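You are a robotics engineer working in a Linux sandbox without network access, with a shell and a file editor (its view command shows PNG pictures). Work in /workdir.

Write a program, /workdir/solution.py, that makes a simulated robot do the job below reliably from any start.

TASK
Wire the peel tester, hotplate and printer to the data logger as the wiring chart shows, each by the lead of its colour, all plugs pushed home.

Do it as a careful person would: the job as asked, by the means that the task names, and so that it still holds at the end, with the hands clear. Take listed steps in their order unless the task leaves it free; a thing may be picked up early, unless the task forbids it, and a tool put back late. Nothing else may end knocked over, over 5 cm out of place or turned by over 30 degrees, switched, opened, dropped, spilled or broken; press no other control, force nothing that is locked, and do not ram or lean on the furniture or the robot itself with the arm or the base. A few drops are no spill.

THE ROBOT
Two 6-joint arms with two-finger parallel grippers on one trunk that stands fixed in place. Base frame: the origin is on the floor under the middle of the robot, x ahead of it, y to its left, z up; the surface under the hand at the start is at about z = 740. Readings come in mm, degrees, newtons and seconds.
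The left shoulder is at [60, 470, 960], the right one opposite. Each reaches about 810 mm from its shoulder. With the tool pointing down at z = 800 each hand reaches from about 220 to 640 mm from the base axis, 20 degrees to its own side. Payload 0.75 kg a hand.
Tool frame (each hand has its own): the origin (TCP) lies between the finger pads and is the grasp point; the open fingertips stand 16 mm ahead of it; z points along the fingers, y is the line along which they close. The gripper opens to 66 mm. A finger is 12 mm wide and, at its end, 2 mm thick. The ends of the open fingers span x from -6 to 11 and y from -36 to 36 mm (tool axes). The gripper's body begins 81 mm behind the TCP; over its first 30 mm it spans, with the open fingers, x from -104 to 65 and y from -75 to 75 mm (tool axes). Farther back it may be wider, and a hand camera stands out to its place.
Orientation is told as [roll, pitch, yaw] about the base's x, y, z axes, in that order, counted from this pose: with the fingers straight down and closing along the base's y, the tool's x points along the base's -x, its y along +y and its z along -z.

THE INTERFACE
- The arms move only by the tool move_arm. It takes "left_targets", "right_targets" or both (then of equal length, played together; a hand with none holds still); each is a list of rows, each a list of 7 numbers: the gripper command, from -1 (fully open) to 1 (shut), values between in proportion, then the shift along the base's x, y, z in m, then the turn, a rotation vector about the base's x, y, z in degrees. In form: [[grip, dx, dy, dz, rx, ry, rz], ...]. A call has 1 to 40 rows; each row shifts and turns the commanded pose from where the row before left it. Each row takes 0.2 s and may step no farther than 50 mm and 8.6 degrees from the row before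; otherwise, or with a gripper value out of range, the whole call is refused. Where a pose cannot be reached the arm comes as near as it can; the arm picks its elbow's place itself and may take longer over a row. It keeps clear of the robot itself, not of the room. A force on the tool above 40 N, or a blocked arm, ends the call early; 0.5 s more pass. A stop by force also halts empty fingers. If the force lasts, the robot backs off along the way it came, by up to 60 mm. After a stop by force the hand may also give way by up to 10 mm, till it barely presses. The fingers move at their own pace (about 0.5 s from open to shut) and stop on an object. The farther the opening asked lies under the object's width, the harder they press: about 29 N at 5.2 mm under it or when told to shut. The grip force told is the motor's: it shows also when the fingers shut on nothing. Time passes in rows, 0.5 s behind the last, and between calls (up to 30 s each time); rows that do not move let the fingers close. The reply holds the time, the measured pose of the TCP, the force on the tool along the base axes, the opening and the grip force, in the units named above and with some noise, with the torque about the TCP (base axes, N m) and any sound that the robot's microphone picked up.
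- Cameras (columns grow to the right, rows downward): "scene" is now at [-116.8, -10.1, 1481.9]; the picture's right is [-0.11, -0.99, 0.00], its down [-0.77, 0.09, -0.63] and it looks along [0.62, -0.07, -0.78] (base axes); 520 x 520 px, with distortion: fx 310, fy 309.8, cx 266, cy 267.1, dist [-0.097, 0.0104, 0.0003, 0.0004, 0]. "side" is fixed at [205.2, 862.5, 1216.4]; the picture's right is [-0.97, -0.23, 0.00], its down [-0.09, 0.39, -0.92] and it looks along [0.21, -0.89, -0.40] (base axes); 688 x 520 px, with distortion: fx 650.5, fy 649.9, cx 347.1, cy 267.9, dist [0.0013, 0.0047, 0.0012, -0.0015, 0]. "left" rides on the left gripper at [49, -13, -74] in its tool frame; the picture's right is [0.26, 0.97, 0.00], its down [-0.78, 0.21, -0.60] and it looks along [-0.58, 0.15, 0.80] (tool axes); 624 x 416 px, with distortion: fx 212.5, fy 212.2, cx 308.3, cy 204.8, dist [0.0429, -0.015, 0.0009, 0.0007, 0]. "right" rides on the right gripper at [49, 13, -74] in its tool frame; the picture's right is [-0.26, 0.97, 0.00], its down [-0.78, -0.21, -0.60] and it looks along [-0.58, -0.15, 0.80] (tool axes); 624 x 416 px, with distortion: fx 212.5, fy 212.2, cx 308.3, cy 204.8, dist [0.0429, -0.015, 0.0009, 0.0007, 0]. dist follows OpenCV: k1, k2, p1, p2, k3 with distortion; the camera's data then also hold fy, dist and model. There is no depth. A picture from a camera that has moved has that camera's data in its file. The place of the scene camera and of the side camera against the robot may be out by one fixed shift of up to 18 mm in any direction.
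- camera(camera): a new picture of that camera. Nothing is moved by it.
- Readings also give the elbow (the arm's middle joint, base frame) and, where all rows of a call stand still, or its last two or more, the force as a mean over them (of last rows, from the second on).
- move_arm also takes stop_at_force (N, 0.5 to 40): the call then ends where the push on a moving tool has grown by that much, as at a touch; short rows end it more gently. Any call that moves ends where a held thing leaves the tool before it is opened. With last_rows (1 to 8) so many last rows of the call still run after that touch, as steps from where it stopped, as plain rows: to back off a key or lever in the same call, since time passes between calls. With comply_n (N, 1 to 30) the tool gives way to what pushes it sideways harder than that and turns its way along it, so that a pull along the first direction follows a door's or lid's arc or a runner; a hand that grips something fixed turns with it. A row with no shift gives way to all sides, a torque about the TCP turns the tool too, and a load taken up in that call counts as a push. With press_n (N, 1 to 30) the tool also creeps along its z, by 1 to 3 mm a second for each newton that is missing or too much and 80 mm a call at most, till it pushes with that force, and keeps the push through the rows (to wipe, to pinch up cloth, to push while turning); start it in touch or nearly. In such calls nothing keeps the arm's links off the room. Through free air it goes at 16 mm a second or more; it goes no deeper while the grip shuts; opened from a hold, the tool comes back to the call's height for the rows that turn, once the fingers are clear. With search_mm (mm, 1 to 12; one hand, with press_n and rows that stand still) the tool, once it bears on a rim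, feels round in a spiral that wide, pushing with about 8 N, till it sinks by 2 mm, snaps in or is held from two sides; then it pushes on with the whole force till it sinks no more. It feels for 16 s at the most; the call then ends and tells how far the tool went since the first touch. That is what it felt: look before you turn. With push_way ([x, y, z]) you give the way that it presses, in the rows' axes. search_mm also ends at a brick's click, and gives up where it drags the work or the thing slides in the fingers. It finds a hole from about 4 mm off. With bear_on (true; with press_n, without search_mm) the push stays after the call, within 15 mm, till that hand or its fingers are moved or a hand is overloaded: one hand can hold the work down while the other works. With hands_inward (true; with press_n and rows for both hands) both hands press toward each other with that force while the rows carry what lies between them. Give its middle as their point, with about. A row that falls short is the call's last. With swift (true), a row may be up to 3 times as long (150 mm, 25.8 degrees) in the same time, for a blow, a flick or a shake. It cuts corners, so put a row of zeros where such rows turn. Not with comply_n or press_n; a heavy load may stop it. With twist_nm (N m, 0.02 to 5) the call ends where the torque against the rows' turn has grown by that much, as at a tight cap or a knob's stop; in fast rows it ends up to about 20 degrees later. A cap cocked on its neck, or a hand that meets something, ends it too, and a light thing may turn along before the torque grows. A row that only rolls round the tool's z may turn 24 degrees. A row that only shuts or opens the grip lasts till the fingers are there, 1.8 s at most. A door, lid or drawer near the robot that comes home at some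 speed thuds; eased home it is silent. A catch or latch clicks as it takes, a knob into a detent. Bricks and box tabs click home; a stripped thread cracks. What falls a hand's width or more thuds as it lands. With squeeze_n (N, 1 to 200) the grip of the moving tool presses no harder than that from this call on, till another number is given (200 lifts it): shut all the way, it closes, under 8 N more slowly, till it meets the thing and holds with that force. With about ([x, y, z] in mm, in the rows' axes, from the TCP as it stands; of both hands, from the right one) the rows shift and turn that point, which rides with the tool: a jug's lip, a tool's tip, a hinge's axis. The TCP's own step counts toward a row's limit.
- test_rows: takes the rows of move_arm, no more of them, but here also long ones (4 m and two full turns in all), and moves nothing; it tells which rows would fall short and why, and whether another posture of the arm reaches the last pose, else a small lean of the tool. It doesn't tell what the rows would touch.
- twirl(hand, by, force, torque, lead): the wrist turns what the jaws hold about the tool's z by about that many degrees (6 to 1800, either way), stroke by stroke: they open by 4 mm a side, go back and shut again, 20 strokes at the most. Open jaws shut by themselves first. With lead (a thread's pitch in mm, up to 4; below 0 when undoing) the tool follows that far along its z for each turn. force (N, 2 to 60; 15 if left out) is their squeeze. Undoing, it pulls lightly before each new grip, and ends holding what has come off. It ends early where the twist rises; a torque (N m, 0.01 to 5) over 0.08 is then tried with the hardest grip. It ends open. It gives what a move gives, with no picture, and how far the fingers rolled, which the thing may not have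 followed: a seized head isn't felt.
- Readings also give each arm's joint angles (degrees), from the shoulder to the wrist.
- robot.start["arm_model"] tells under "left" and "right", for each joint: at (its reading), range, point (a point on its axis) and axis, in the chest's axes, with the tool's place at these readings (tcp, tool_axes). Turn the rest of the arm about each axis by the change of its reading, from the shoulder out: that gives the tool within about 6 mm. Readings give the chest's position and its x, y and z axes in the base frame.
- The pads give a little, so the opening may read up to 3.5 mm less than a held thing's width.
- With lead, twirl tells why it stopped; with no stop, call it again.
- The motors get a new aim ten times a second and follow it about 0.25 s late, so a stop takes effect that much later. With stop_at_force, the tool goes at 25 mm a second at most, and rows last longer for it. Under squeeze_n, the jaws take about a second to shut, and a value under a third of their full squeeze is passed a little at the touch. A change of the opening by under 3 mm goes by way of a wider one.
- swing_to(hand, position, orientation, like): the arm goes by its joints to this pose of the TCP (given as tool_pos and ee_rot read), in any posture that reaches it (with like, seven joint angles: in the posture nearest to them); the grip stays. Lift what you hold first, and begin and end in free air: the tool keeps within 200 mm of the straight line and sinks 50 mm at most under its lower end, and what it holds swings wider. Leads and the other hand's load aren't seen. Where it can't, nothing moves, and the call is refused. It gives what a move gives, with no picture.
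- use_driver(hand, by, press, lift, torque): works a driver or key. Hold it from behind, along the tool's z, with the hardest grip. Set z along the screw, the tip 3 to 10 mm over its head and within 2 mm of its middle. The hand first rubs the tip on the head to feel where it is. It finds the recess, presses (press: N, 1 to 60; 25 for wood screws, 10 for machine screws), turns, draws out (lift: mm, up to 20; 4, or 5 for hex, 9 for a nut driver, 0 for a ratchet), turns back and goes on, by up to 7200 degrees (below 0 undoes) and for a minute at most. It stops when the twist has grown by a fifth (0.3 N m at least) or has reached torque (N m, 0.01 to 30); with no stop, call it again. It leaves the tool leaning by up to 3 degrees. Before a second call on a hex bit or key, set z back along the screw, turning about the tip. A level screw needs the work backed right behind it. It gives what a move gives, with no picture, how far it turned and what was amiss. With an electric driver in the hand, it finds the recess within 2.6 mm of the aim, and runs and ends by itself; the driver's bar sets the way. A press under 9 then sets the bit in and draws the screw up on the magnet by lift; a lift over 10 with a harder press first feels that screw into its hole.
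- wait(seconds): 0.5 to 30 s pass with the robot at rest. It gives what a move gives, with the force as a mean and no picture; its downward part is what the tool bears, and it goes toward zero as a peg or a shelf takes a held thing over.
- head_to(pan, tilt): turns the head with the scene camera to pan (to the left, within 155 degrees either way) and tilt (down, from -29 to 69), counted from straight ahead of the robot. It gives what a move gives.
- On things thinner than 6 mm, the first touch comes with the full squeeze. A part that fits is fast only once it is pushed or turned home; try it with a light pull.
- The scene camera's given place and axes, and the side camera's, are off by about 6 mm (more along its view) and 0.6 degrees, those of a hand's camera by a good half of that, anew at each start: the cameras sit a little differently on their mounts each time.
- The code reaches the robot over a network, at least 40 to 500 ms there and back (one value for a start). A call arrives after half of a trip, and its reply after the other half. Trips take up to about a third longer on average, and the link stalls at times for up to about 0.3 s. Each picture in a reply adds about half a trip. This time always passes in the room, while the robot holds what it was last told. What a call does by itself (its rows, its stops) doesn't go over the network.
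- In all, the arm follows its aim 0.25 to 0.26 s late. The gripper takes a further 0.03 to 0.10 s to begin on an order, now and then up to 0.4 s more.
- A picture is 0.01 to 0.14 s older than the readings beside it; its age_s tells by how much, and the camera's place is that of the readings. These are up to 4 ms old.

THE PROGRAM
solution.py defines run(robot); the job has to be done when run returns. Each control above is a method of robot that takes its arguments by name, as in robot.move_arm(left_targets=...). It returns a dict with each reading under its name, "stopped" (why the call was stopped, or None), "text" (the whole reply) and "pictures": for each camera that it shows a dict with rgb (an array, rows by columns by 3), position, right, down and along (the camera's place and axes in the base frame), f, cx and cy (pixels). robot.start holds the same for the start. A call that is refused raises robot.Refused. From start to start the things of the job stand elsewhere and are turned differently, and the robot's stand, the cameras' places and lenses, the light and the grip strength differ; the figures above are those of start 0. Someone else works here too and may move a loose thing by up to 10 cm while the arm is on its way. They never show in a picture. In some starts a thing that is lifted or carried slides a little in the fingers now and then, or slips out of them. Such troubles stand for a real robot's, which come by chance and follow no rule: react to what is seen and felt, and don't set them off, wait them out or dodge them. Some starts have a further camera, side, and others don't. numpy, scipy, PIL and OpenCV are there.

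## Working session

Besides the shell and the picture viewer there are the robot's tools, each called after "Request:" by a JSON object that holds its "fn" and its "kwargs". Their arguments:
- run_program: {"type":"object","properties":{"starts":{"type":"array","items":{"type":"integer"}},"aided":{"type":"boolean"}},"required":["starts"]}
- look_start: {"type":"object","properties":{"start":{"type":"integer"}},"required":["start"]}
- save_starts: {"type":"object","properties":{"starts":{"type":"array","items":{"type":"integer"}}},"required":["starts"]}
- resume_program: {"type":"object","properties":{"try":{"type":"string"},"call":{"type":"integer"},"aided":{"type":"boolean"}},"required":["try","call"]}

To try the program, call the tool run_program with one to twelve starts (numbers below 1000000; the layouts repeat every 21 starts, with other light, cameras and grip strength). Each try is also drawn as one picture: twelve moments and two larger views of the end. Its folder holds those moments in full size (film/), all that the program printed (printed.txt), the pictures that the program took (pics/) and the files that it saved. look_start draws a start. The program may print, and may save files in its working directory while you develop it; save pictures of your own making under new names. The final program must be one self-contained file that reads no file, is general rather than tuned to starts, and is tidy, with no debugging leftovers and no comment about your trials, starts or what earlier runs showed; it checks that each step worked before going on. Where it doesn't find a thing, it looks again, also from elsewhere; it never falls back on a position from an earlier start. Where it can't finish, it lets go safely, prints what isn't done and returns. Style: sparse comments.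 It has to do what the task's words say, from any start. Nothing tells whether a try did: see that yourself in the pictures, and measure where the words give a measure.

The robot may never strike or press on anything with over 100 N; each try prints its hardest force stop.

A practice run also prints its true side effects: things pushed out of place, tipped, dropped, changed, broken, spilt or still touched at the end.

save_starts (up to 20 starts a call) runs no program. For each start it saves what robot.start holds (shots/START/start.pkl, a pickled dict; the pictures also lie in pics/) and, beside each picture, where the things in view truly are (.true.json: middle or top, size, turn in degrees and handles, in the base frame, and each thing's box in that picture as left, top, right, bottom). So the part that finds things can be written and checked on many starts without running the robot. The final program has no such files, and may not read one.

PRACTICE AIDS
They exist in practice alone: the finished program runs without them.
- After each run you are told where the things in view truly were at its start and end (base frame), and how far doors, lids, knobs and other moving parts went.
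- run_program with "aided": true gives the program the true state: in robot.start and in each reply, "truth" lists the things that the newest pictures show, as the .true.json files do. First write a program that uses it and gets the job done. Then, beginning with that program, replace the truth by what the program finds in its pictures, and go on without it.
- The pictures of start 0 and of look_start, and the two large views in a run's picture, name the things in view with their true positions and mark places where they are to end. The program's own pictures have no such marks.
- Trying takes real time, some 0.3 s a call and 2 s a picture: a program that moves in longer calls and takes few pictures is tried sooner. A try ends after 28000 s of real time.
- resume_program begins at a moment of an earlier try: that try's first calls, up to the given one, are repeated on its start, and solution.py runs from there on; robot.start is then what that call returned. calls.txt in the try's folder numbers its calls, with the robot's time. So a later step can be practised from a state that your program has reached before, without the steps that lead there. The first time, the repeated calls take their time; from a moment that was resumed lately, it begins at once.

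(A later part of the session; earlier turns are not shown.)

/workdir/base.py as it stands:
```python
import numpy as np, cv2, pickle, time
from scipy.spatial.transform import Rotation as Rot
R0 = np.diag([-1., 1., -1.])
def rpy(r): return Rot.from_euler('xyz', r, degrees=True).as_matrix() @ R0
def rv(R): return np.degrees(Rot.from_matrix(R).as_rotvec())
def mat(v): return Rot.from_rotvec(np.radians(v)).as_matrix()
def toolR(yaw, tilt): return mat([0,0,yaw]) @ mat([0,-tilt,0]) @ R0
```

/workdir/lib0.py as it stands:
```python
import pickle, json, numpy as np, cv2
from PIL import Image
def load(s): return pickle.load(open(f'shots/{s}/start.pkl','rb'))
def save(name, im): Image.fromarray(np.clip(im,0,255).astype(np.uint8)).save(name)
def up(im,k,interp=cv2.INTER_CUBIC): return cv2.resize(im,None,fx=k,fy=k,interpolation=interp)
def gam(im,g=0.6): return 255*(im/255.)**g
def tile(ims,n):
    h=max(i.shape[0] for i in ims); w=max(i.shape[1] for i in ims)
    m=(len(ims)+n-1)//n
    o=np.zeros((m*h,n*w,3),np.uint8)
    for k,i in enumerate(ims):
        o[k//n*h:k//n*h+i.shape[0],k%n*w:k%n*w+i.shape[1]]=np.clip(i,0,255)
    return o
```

View /workdir/v/a.png

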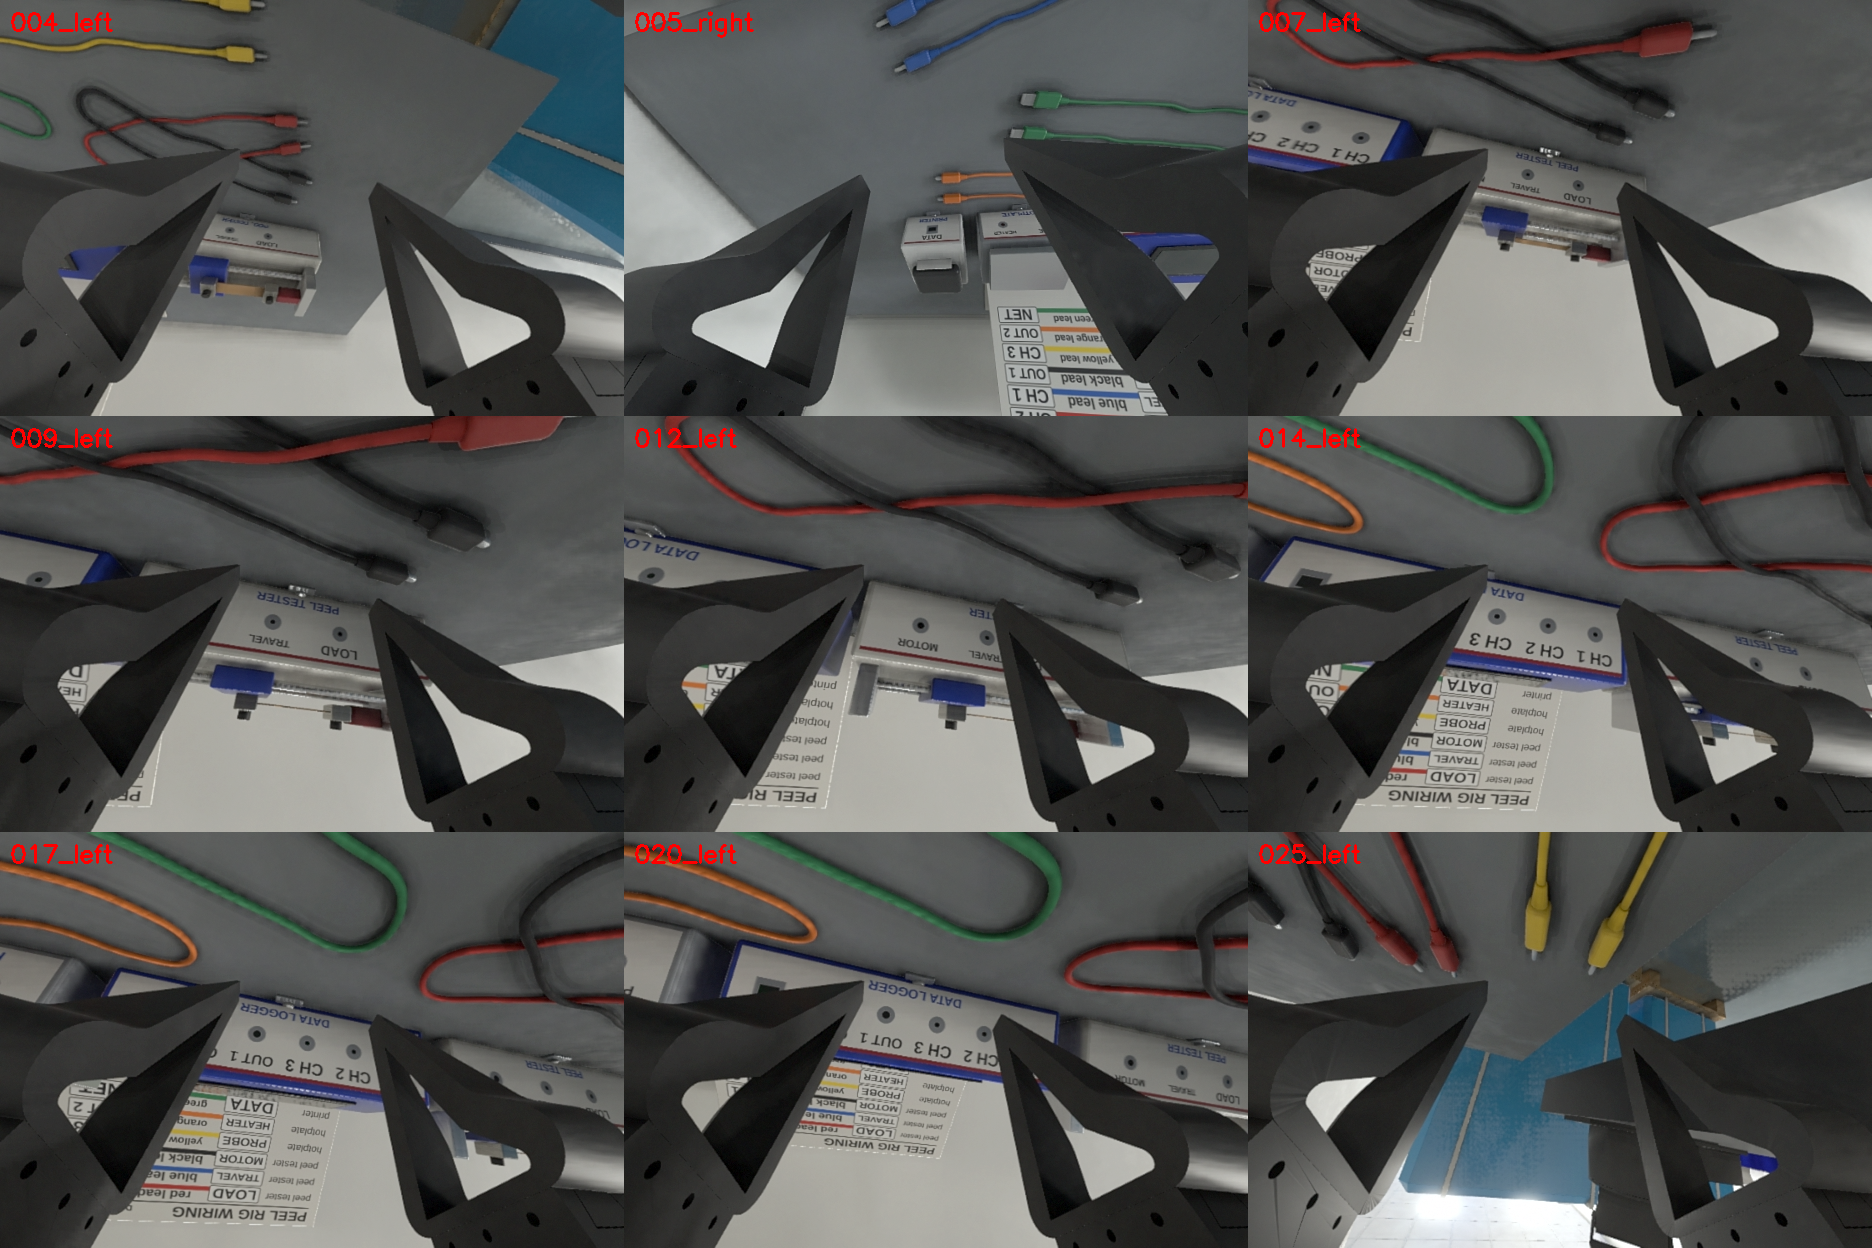

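View /workdir/v/b.png

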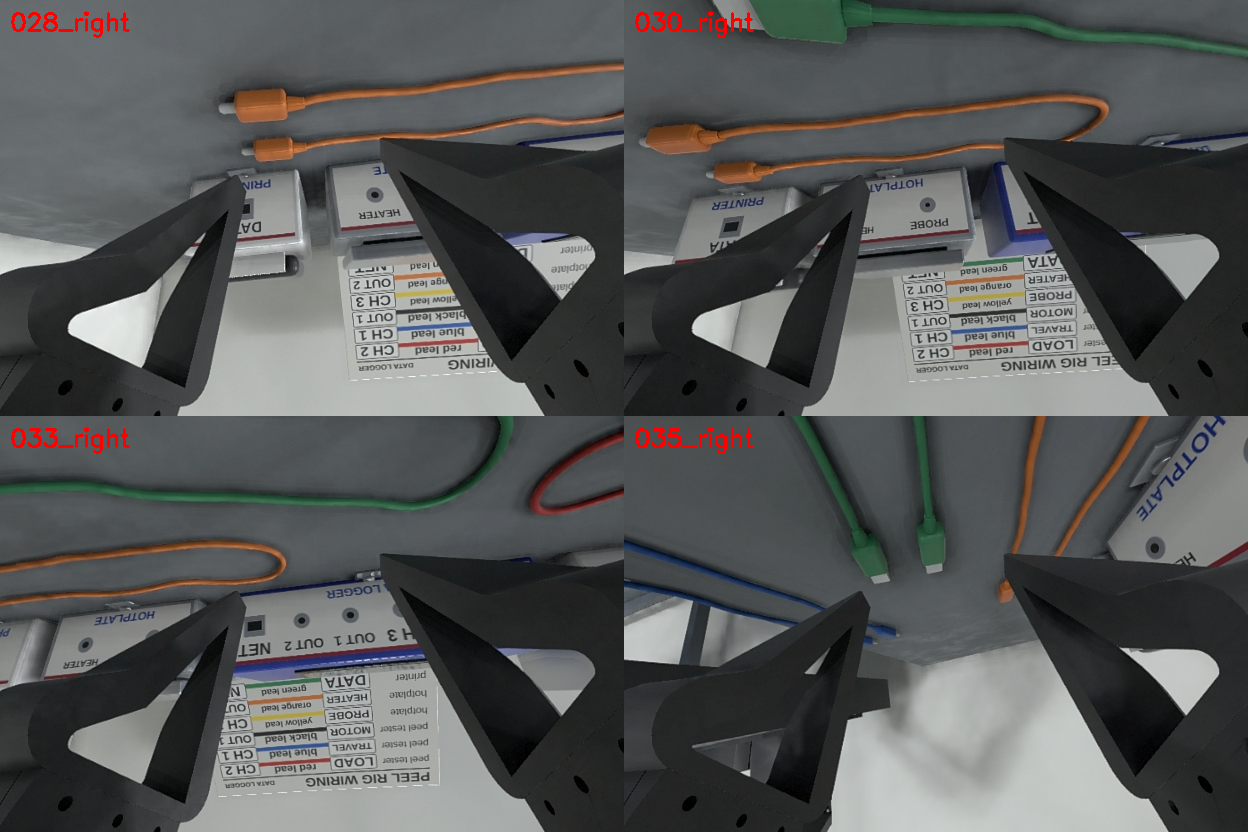

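View /workdir/v/c.png

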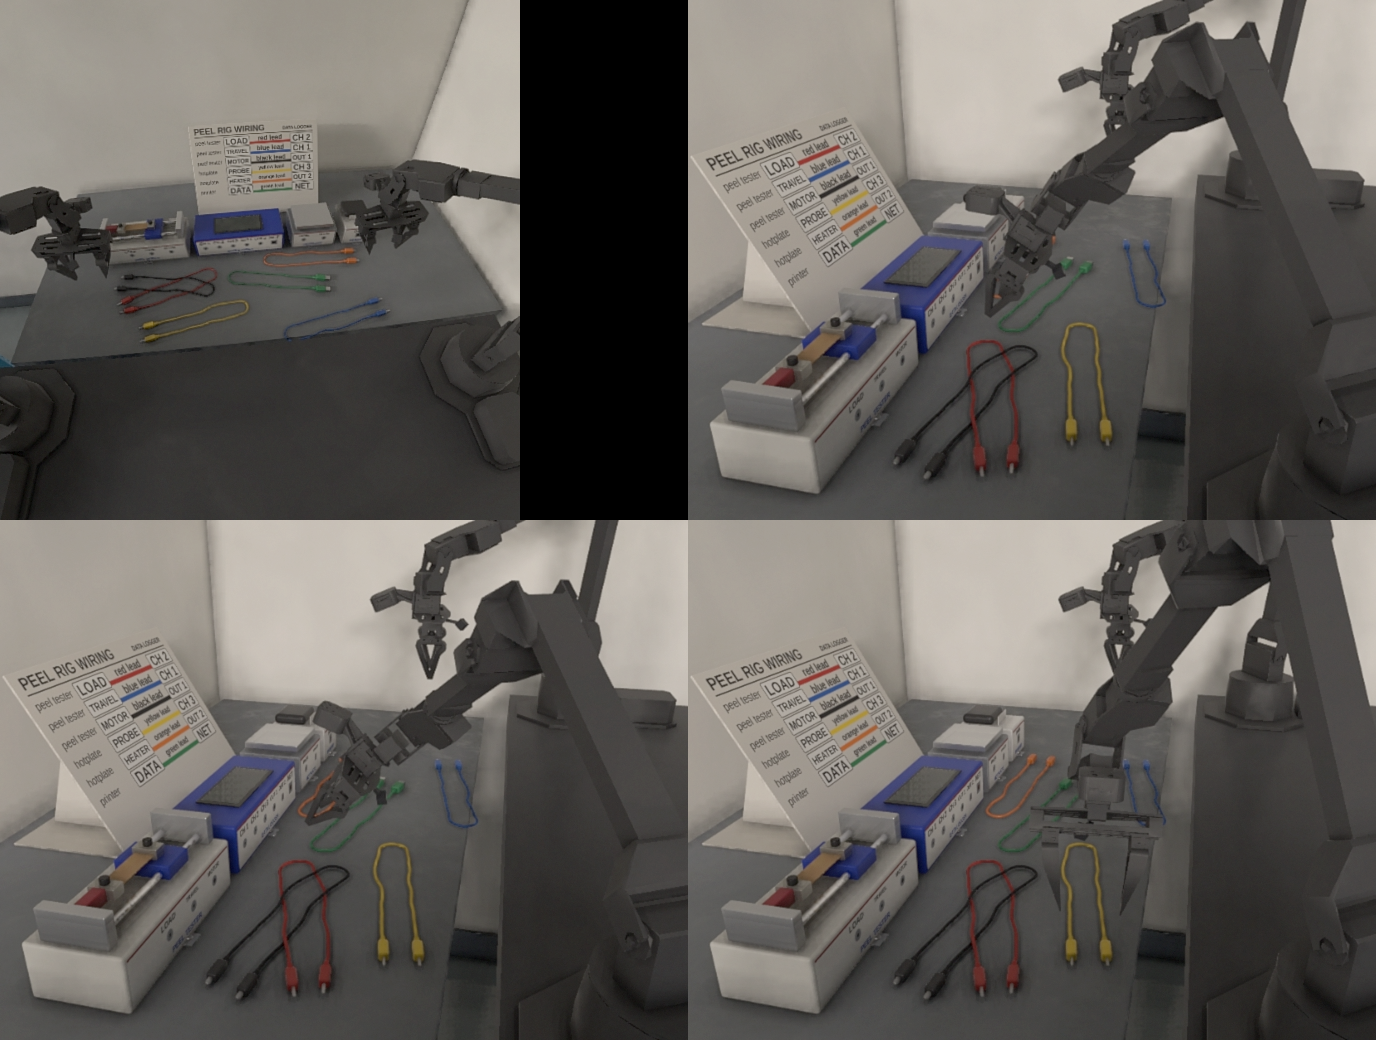

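```bash
cd /workdir; python3 -c "
from lib0 import *
def L(f): return np.array(Image.open(f'runs/003_start0/pics/{f}.png').convert('RGB'))
a=up(L('033_right')[150:260,220:440][::-1,::-1],4)
b=up(L('030_right')[110:270,0:220][::-1,::-1],4)
c=up(L('025_left')[40:160,180:400][::-1,::-1],4)
d=up(L('035_right')[80:200,200:420][::-1,::-1],4)
e=up(load(7)['pictures']['side']['rgb'][330:490,400:620],4)
f=up(L('014_left')[130:290,180:400][::-1,::-1],4)
save('v/a.png',gam(tile([a,b,c,d,e,f],2),0.7))
"
```

```text
(no output)
```

View /workdir/v/a.png

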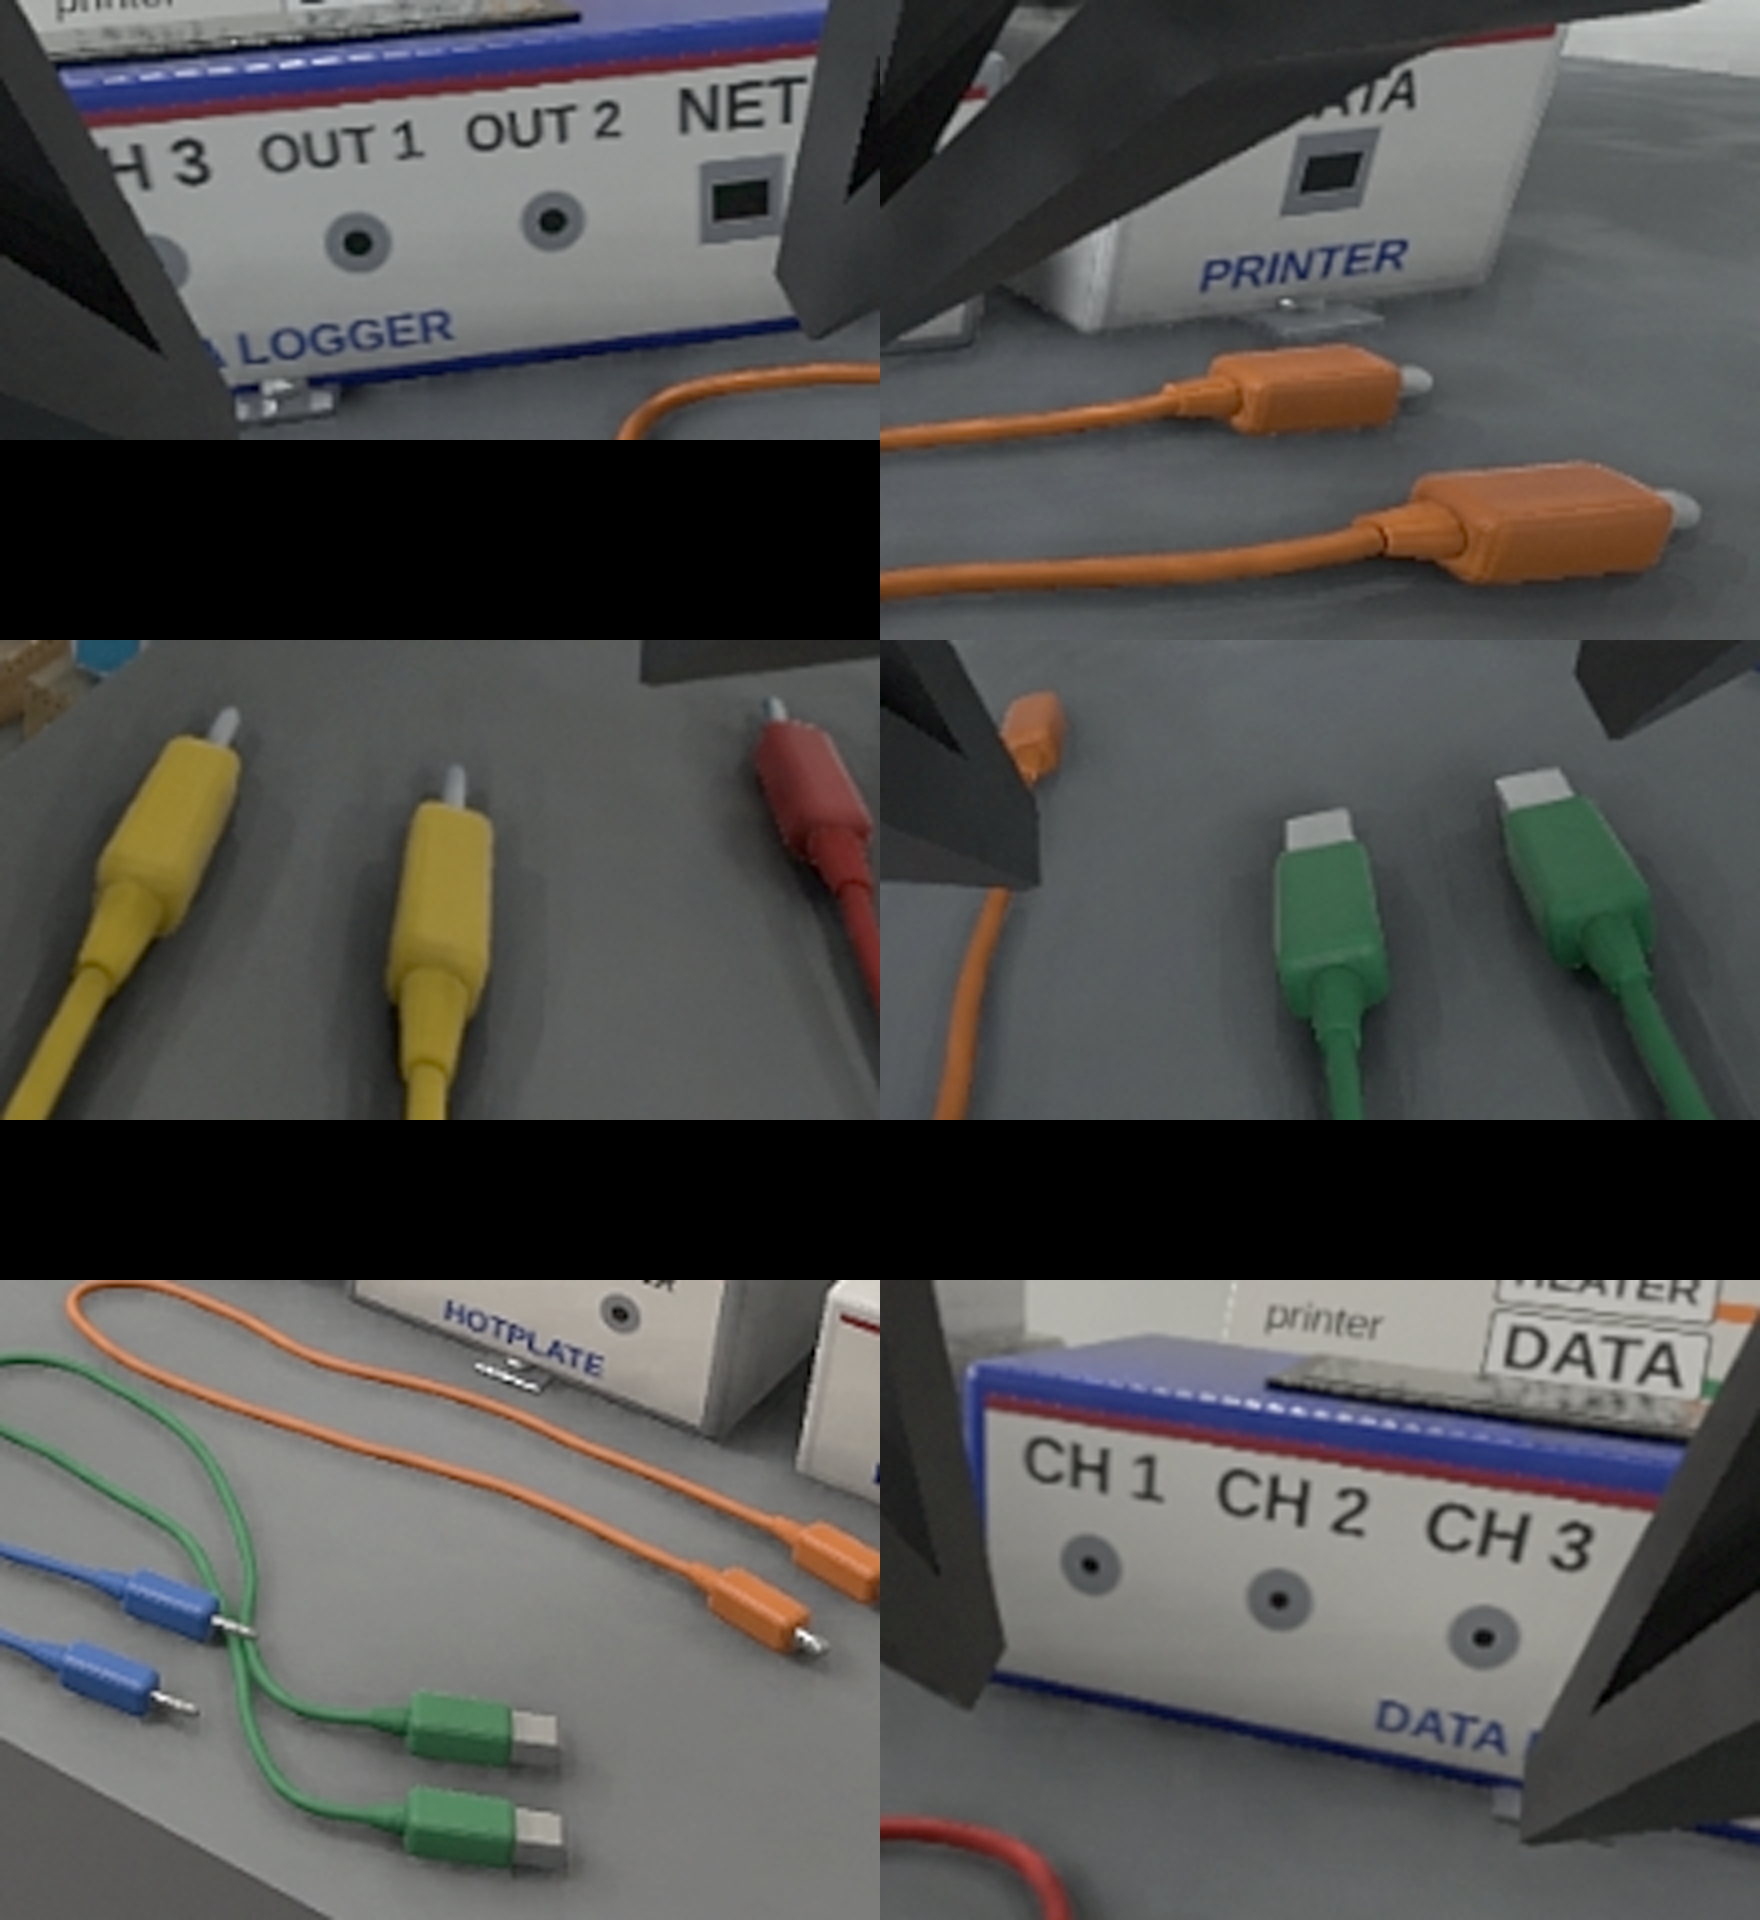

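```bash
cd /workdir; cat > exl.py <<'E'
class X:
    def __init__(s, robot):
        s.robot = robot; s.r = robot.start; s.log = []
        s.cmd = {h: s.pose(h) for h in ('left','right')}
        s.g = {'left': -1., 'right': -1.}
    def pose(s, h): return np.array(s.r[h+'_tool_pos']), rpy(s.r[h+'_ee_rot'])
    def go(s, h, p=None, R=None, open=None, hold=2, step=30, **kw):
        p0, Rr = s.cmd[h]
        p = p0 if p is None else np.array(p, float); R = Rr if R is None else R
        if open is not None: s.g[h] = 1 - open/33
        g = s.g[h]
        d = p-p0; w = rv(R @ Rr.T)
        n = int(max(1, np.ceil(np.linalg.norm(d)/step), np.ceil(np.linalg.norm(w)/7)))
        rows = [[g, *(d/n/1000), *(w/n)]]*n + [[g,0,0,0,0,0,0]]*hold
        t=time.time()
        r = s.robot.move_arm(**{h+'_targets': [[float(x) for x in q] for q in rows]}, **kw)
        s.cmd[h] = (p, R); s.r = r
        pp, RR = s.pose(h)
        print(h, 'cmd', np.round(p,1), 'err', np.round(pp-p,1), np.round(rv(RR@R.T),1), 'F', r[h+'_contact_force'], r[h+'_moment'], 'op', r[h+'_opening'], r[h+'_gripper_force'], r['stopped'], r['clock'], 'wall %.1f'%(time.time()-t))
        if r['stopped'] or kw: print('   ', [l for l in r['text'].split('\n') if not l.startswith(('left_','right_','chest','head','clock'))])
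        return r
    def pic(s, c):
        r = s.robot.camera(camera=c)
        s.log.append(dict(cam=c, pic=r['pictures'][c], truth=r.get('truth'), state={k:v for k,v in s.r.items() if k not in('pictures','truth','text')}, cmd=dict(s.cmd)))
        print('pic', len(s.log)-1, c)
        return r
    def plugs(s, name):
        return [t for t in s.r['truth'] if t['name']==name+' plug'] if isinstance(s.r['truth'], list) else s.r['truth']
    def dump(s): pickle.dump(s.log, open('log.pkl','wb'))
E
cat > ex2.py <<'E'
def run(robot):
    x = X(robot)
    print(robot.start['truth'])
    x.go('right', [330, -330, 950], toolR(0, 0))
    c = np.array([265, 255, 746.])
    for tilt in (0, 25, 45):
        R = toolR(102, tilt)
        tcp = c - 11*R[:,2]
        x.go('left', tcp+[0,0,100], R, open=34); x.pic('left')
        x.go('left', tcp+[0,0,25], R); x.pic('left')
        e = x.pose('left')[0]-x.cmd['left'][0]
        x.go('left', tcp+[-e[0],-e[1],-12], R, step=10); x.pic('left'); x.pic('side')
        x.go('left', open=0); x.pic('left')
        x.go('left', tcp+[0,0,60]); x.pic('left'); x.pic('side')
        x.go('left', [400,250,820], toolR(0,tilt))
        x.go('left', [480,250,790], toolR(0,tilt)); x.pic('left'); x.pic('side')
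        x.go('left', [400,250,820], toolR(0,tilt))
        x.go('left', tcp+[0,0,60], R)
        x.go('left', tcp+[0,0,-3], R, step=15)
        x.go('left', open=34)
        x.go('left', tcp+[0,0,100], R)
        r = x.pic('scene')
        print(r['truth'])
    x.dump()
E
cat base.py exl.py ex2.py > solution.py
```

```text
(no output)
```

Request:
{"fn": "run_program", "kwargs": {"starts": [0], "aided": true}}

```text
start 0: the program ran to its end; ended at 79 s after 67 calls; force stops 0; side effects: none; picture: runs/004_start0/film.png
truly, at the start (base frame, mm): red lead middle [424.0, 189.0, 743.0]; red plug middle [358.0, 323.0, 746.0], turned 11.0 degrees; red plug middle [391.0, 336.0, 746.0], turned 24.0 degrees; blue lead middle [258.0, -213.0, 742.0]; blue plug middle [267.0, -365.0, 746.0], turned -169.0 degrees; blue plug middle [307.0, -357.0, 746.0], turned -169.0 degrees; black lead middle [431.0, 202.0, 745.0]; black plug middle [435.0, 355.0, 746.0], turned -6.0 degrees; black plug middle [476.0, 341.0, 746.0], turned -4.0 degrees; yellow lead middle [316.0, 112.0, 742.0]; yellow plug middle [265.0, 255.0, 746.0], turned 12.0 degrees; yellow plug middle [304.0, 263.0, 746.0], turned 12.0 degrees; orange lead middle [486.0, -189.0, 742.0]; orange plug middle [457.0, -335.0, 746.0], turned 176.0 degrees; orange plug middle [497.0, -338.0, 746.0], turned 176.0 degrees; green lead middle [418.0, -77.0, 742.0]
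truly, at the end (base frame, mm): red lead middle [424.0, 189.0, 743.0]; red plug middle [358.0, 324.0, 746.0], turned 11.0 degrees; red plug middle [391.0, 336.0, 746.0], turned 24.0 degrees; blue lead middle [258.0, -213.0, 742.0]; blue plug middle [267.0, -365.0, 746.0], turned -169.0 degrees; blue plug middle [307.0, -357.0, 746.0], turned -169.0 degrees; black lead middle [431.0, 202.0, 745.0]; black plug middle [435.0, 355.0, 746.0], turned -6.0 degrees; black plug middle [476.0, 341.0, 746.0], turned -4.0 degrees; yellow lead middle [198.0, 188.0, 709.0]; yellow plug middle [299.0, 288.0, 746.0], turned -44.0 degrees; yellow plug middle [308.0, 267.0, 746.0], turned -48.0 degrees; orange lead middle [486.0, -189.0, 742.0]; orange plug middle [457.0, -335.0, 746.0], turned 176.0 degrees; orange plug middle [497.0, -338.0, 746.0], turned 176.0 degrees; green lead middle [418.0, -77.0, 742.0]
l 1.1
pic 29 scene
[{'name': 'red lead', 'centre': [424.0, 189.0, 743.0], 'corners': [[363.0, 300.0, 746.0], [447.0, 81.0, 742.0], [480.0, 92.0, 742.0], [401.0, 314.0, 747.0]], 'top_z': 747.0}, {'name': 'red plug', 'centre': [358.0, 324.0, 746.0], 'size': [12.0, 12.0, 52.0], 'yaw': 11.0, 'tilt': 90, 'foot_top_z': [740.0, 752.0]}, {'name': 'red plug', 'centre': [391.0, 336.0, 746.0], 'size': [12.0, 12.0, 52.0], 'yaw': 24.0, 'tilt': 88, 'foot_top_z': [740.0, 753.0]}, {'name': 'blue lead', 'centre': [258.0, -213.0, 742.0], 'corners': [[220.0, -106.0, 742.0], [263.0, -341.0, 746.0], [302.0, -334.0, 746.0], [248.0, -97.0, 742.0]], 'top_z': 746.0}, {'name': 'blue plug', 'centre': [267.0, -365.0, 746.0], 'size': [12.0, 12.0, 52.0], 'yaw': -169.0, 'tilt': 90, 'foot_top_z': [740.0, 752.0]}, {'name': 'blue plug', 'centre': [307.0, -357.0, 746.0], 'size': [12.0, 12.0, 52.0], 'yaw': -169.0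, 'tilt': 90, 'foot_top_z': [740.0, 752.0]}, {'name': 'black lead', 'centre': [431.0, 202.0, 745.0], 'corners': [[385.0, 98.0, 744.0], [417.0, 90.0, 745.0], [474.0, 319.0, 746.0], [432.0, 333.0, 746.0]], 'top_z': 747.0}, {'name': 'black plug', 'centre': [435.0, 355.0, 746.0], 'size': [13.0, 13.0, 48.0], 'yaw': -6.0, 'tilt': 90, 'foot_top_z': [740.0, 753.0]}, {'name': 'black plug', 'centre': [476.0, 341.0, 746.0], 'size': [13.0, 13.0, 48.0], 'yaw': -4.0, 'tilt': 90, 'foot_top_z': [740.0, 753.0]}, {'name': 'yellow lead', 'centre': [198.0, 188.0, 709.0], 'corners': [[118.0, 153.0, 644.0], [139.0, 123.0, 646.0], [291.0, 250.0, 746.0], [283.0, 271.0, 746.0]], 'top_z': 746.0}, {'name': 'yellow plug', 'centre': [299.0, 288.0, 746.0], 'size': [12.0, 12.0, 52.0], 'yaw': -44.0, 'tilt': 90, 'foot_top_z': [740.0, 752.0]}, {'name': 'yellow plug', 'centre': [308.0, 267.0, 746.0], 'size': [12.0, 12.0, 52.0], 'yaw': -48.0, 'tilt': 90, 'foot_top_z': [740.0, 752.0]}, {'name': 'orange lead', 'centre': [486.0, -189.0, 742.0], 'corners': [[458.0, -314.0, 746.0], [498.0, -316.0, 746.0], [510.0, -78.0, 742.0], [482.0, -74.0, 742.0]], 'top_z': 746.0}, {'name': 'orange plug', 'centre': [457.0, -335.0, 746.0], 'size': [13.0, 13.0, 48.0], 'yaw': 176.0, 'tilt': 90, 'foot_top_z': [740.0, 753.0]}, {'name': 'orange plug', 'centre': [497.0, -338.0, 746.0], 'size': [13.0, 13.0, 48.0], 'yaw': 176.0, 'tilt': 90, 'foot_top_z': [740.0, 753.0]}, {'name': 'green lead', 'centre': [418.0, -77.0, 742.0], 'corners': [[371.0, -196.0, 746.0], [410.0, -205.0, 746.0], [458.0, 31.0, 742.0], [429.0, 38.0, 742.0]], 'top_z': 746.0}]
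```

```bash
cd /workdir; grep -v "^\[" runs/004_start0/printed.txt | grep -v ^pic | cut -c1-200; cat >> lib0.py <<'E'
import glob
def rundir(n): return sorted(glob.glob(f'runs/{n:03d}_*'))[0]
def rlog(n): return pickle.load(open(rundir(n)+'/log.pkl','rb'))
def lab(im,t):
    im=np.ascontiguousarray(np.clip(im,0,255).astype(np.uint8)); cv2.putText(im,str(t),(5,20),0,0.6,(255,0,255),2); return im
E
python3 -c "
from lib0 import *
L=rlog(4)
ims=[lab(up(gam(L[i]['pic']['rgb'][::-1,::-1][110:400,150:490],0.7),1.5),i) for i in [1,2,5,7,11,12,15,17,21,22,25,27]]
save('v/a.png',tile(ims,4))
save('v/b.png',tile([lab(gam(L[i]['pic']['rgb'],.7),i) for i in [3,6,8,13,18,28]],3))
"
```

```text
right cmd [ 330. -330.  950.] err [-0.2  1.2  0.2] [ 0.   0.4 -0.1] F [3.7, 1.8, 0.4] [-0.02, 0.1, -0.01] op 66.0 0.2 None 2.0 wall 0.8
left cmd [265. 255. 857.] err [-0.8  1.7  3.2] [ 2.   0.1 -0.2] F [2.0, -3.3, -0.6] [0.05, 0.1, 0.03] op 33.9 0.0 None 6.0 wall 1.3
left cmd [265. 255. 782.] err [ 0.7 -0.9  9.6] [ 1.3 -0.6  0.2] F [0.2, -0.6, 2.5] [0.07, 0.09, 0.04] op 33.9 0.0 None 7.6 wall 0.6
left cmd [264.3 255.9 745. ] err [ 0.9 -0.9 11.1] [ 1.4 -0.6 -0. ] F [-0.4, 1.1, 13.7] [-0.02, 0.37, 0.02] op 34.1 0.2 None 9.4 wall 0.7
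left cmd [264.3 255.9 745. ] err [-9.3 -3.4 10.8] [ 1.6  0.2 -1.8] F [-9.9, 1.4, 17.8] [-0.06, 0.29, -0.08] op 11.2 29.0 None 10.9 wall 0.9
left cmd [265. 255. 817.] err [-3.8  4.2  2.4] [ 2.4  0.4 -0.1] F [-0.8, 0.0, -3.4] [-0.07, -0.12, -0.05] op 11.1 28.8 None 12.6 wall 1.4
left cmd [400. 250. 820.] err [-4.5  1.   4.2] [-0.3  0.1 -0.3] F [-5.0, 1.8, 0.4] [-0.05, -0.14, -0.03] op 11.1 29.7 None 16.7 wall 4.1
left cmd [480. 250. 790.] err [-3.8  2.5  3.7] [-0.3  0.2 -0.1] F [-5.1, 3.3, 0.8] [-0.01, -0.11, -0.03] op 11.1 29.0 None 18.3 wall 1.9
left cmd [400. 250. 820.] err [-2.3  2.7 -2.3] [ 0.2  0.9 -0.2] F [4.4, -2.7, -2.0] [0.08, 0.1, 0.0] op 11.1 28.6 None 20.0 wall 1.7
left cmd [265. 255. 817.] err [-0.4  0.6  3.7] [ 2.  -0.1  0.2] F [2.3, -2.7, -2.5] [-0.03, 0.03, 0.0] op 11.1 28.9 None 23.9 wall 4.2
left cmd [265. 255. 754.] err [ 0.5 -1.2  9.4] [ 1.3 -0.7  0.2] F [0.6, -0.3, 2.3] [0.08, 0.07, 0.04] op 11.1 29.1 None 25.9 wall 2.1
left cmd [265. 255. 754.] err [-0.3 -1.9  9.4] [ 1.  -0.6  0.1] F [0.5, 0.1, 1.3] [0.11, 0.03, 0.0] op 33.9 0.0 None 27.2 wall 1.4
left cmd [265. 255. 857.] err [-4.   2.5  0. ] [ 2.1  0.3 -0. ] F [-0.7, 0.3, -2.5] [-0.07, -0.14, -0.04] op 33.9 0.0 None 29.0 wall 1.6
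left cmd [266.  250.5 856. ] err [-1.9  2.   6.9] [ 1.2 -0.3 -0.4] F [-1.8, 3.4, -0.1] [-0.17, 0.0, -0.01] op 33.9 0.0 None 30.8 wall 0.7
left cmd [266.  250.5 781. ] err [ 0.4 -1.8  8.6] [ 1.  -0.6 -0.3] F [0.2, -1.0, 1.9] [0.12, 0.07, 0.06] op 33.9 0.0 None 32.5 wall 0.7
left cmd [265.5 252.2 744. ] err [-0.  -3.9 16. ] [ 0.9 -1.5  0.1] F [-3.7, -1.0, 25.4] [0.34, -0.28, 0.09] op 33.6 0.0 None 34.3 wall 1.4
left cmd [265.5 252.2 744. ] err [ 0.2 -2.2 10.6] [ 1.1 -1.  -0.5] F [0.5, -1.8, 10.5] [0.05, 0.06, 0.02] op 0.1 22.9 None 35.8 wall 1.6
left cmd [266.  250.5 816. ] err [-3.9  4.8  0. ] [ 2.5 -0.  -0.7] F [0.0, -0.9, -2.8] [-0.09, -0.07, -0.04] op 0.1 22.9 None 37.5 wall 1.7
left cmd [400. 250. 820.] err [-3.8  1.   0.1] [ 0.2  0.3 -0.3] F [1.4, -1.7, -1.7] [0.09, 0.04, 0.09] op 0.1 22.5 None 41.6 wall 1.6
left cmd [480. 250. 790.] err [-5.5  2.7  2.7] [-0.2  0.  -0.3] F [-4.5, 2.1, 1.6] [0.06, 0.02, 0.0] op 0.1 23.2 None 43.1 wall 0.8
left cmd [400. 250. 820.] err [-2.3  0.5  1.6] [-0.2  0.1 -0.3] F [3.4, -2.2, -2.4] [-0.12, -0.06, 0.01] op 0.1 22.3 None 44.9 wall 0.6
left cmd [266.  250.5 816. ] err [-2.9  1.2  6.1] [ 1.6 -0.2 -0.9] F [-1.8, 3.6, 0.9] [-0.1, -0.06, -0.03] op 0.1 22.4 None 48.8 wall 1.4
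left cmd [266.  250.5 753. ] err [-1.4  0.   8. ] [ 1.3 -0.3 -0.7] F [-1.0, 0.7, 2.5] [0.11, 0.09, 0.07] op 0.1 22.8 None 50.8 wall 1.1
left cmd [266.  250.5 753. ] err [-1.2 -0.2  7.7] [ 1.2 -0.3 -0.7] F [-0.3, 0.1, 0.9] [0.09, 0.06, 0.04] op 33.8 0.0 None 52.1 wall 1.4
left cmd [266.  250.5 856. ] err [-4.8  4.5  0.3] [ 2.2  0.3 -0.7] F [-0.1, 0.1, -3.5] [-0.09, -0.1, -0.06] op 33.8 0.0 None 53.9 wall 1.6
left cmd [266.6 247.4 853.8] err [-2.2  2.5  6.9] [ 1.4  0.2 -0.5] F [-2.4, 4.4, 0.9] [-0.14, -0.02, 0.0] op 33.8 0.1 None 55.5 wall 0.6
left cmd [266.6 247.4 778.8] err [-1.9  0.5  8.9] [ 1.1 -0.1 -0.6] F [0.9, 0.7, 1.9] [0.08, 0.09, 0.06] op 33.8 0.1 None 57.2 wall 0.7
left cmd [268.5 246.9 741.8] err [-3.9  2.6 14.3] [ 2.  -0.5 -0.3] F [-6.1, 4.5, 19.4] [0.08, -0.18, 0.04] op 33.7 0.0 None 59.0 wall 1.3
left cmd [268.5 246.9 741.8] err [-5.5  1.1 12.3] [ 2.   0.4 -1.3] F [-5.3, 3.2, 15.2] [0.07, 0.14, -0.01] op 0.0 23.0 None 60.5 wall 1.6
left cmd [266.6 247.4 813.8] err [-0.6  1.7 -0.9] [ 1.9  0.1 -0.6] F [3.3, -3.3, -3.1] [-0.1, -0.07, -0.03] op 0.0 22.8 None 62.1 wall 1.8
left cmd [400. 250. 820.] err [-1.3  1.1  1.4] [ 0.2  0.3 -0.6] F [2.3, -3.1, -2.9] [-0.01, 0.01, 0.05] op 0.0 22.5 None 66.3 wall 2.7
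left cmd [480. 250. 790.] err [-4.8  2.3  3.9] [-0.1  0.2 -0.5] F [-2.1, 1.7, 0.9] [0.04, -0.06, 0.13] op 0.0 22.9 None 67.8 wall 1.0
left cmd [400. 250. 820.] err [-0.9 -0.2 -1.1] [ 0.2  0.4 -0.9] F [3.5, -2.2, -3.3] [-0.04, 0.06, -0.1] op 0.0 22.2 None 69.5 wall 0.7
left cmd [266.6 247.4 813.8] err [-2.2  1.4  7.8] [ 1.5 -0.1 -0.8] F [-1.7, 2.3, 0.7] [-0.02, -0.03, -0.04] op 0.0 23.0 None 73.5 wall 1.7
left cmd [266.6 247.4 750.8] err [-2.7  2.4  9.6] [ 1.6  0.3 -0.8] F [-1.8, 2.9, 2.6] [0.13, 0.06, 0.07] op 0.0 22.8 None 75.5 wall 1.1
left cmd [266.6 247.4 750.8] err [-1.9  2.2  9.5] [ 1.5 -0.  -0.9] F [-1.4, 1.7, 0.5] [0.1, 0.05, 0.06] op 34.0 0.1 None 76.8 wall 1.3
left cmd [266.6 247.4 853.8] err [-1.9  2.5  1. ] [ 2.3  0.3 -0.7] F [0.3, -1.5, -2.9] [-0.14, -0.06, -0.06] op 34.0 0.1 None 78.6 wall 1.1
```

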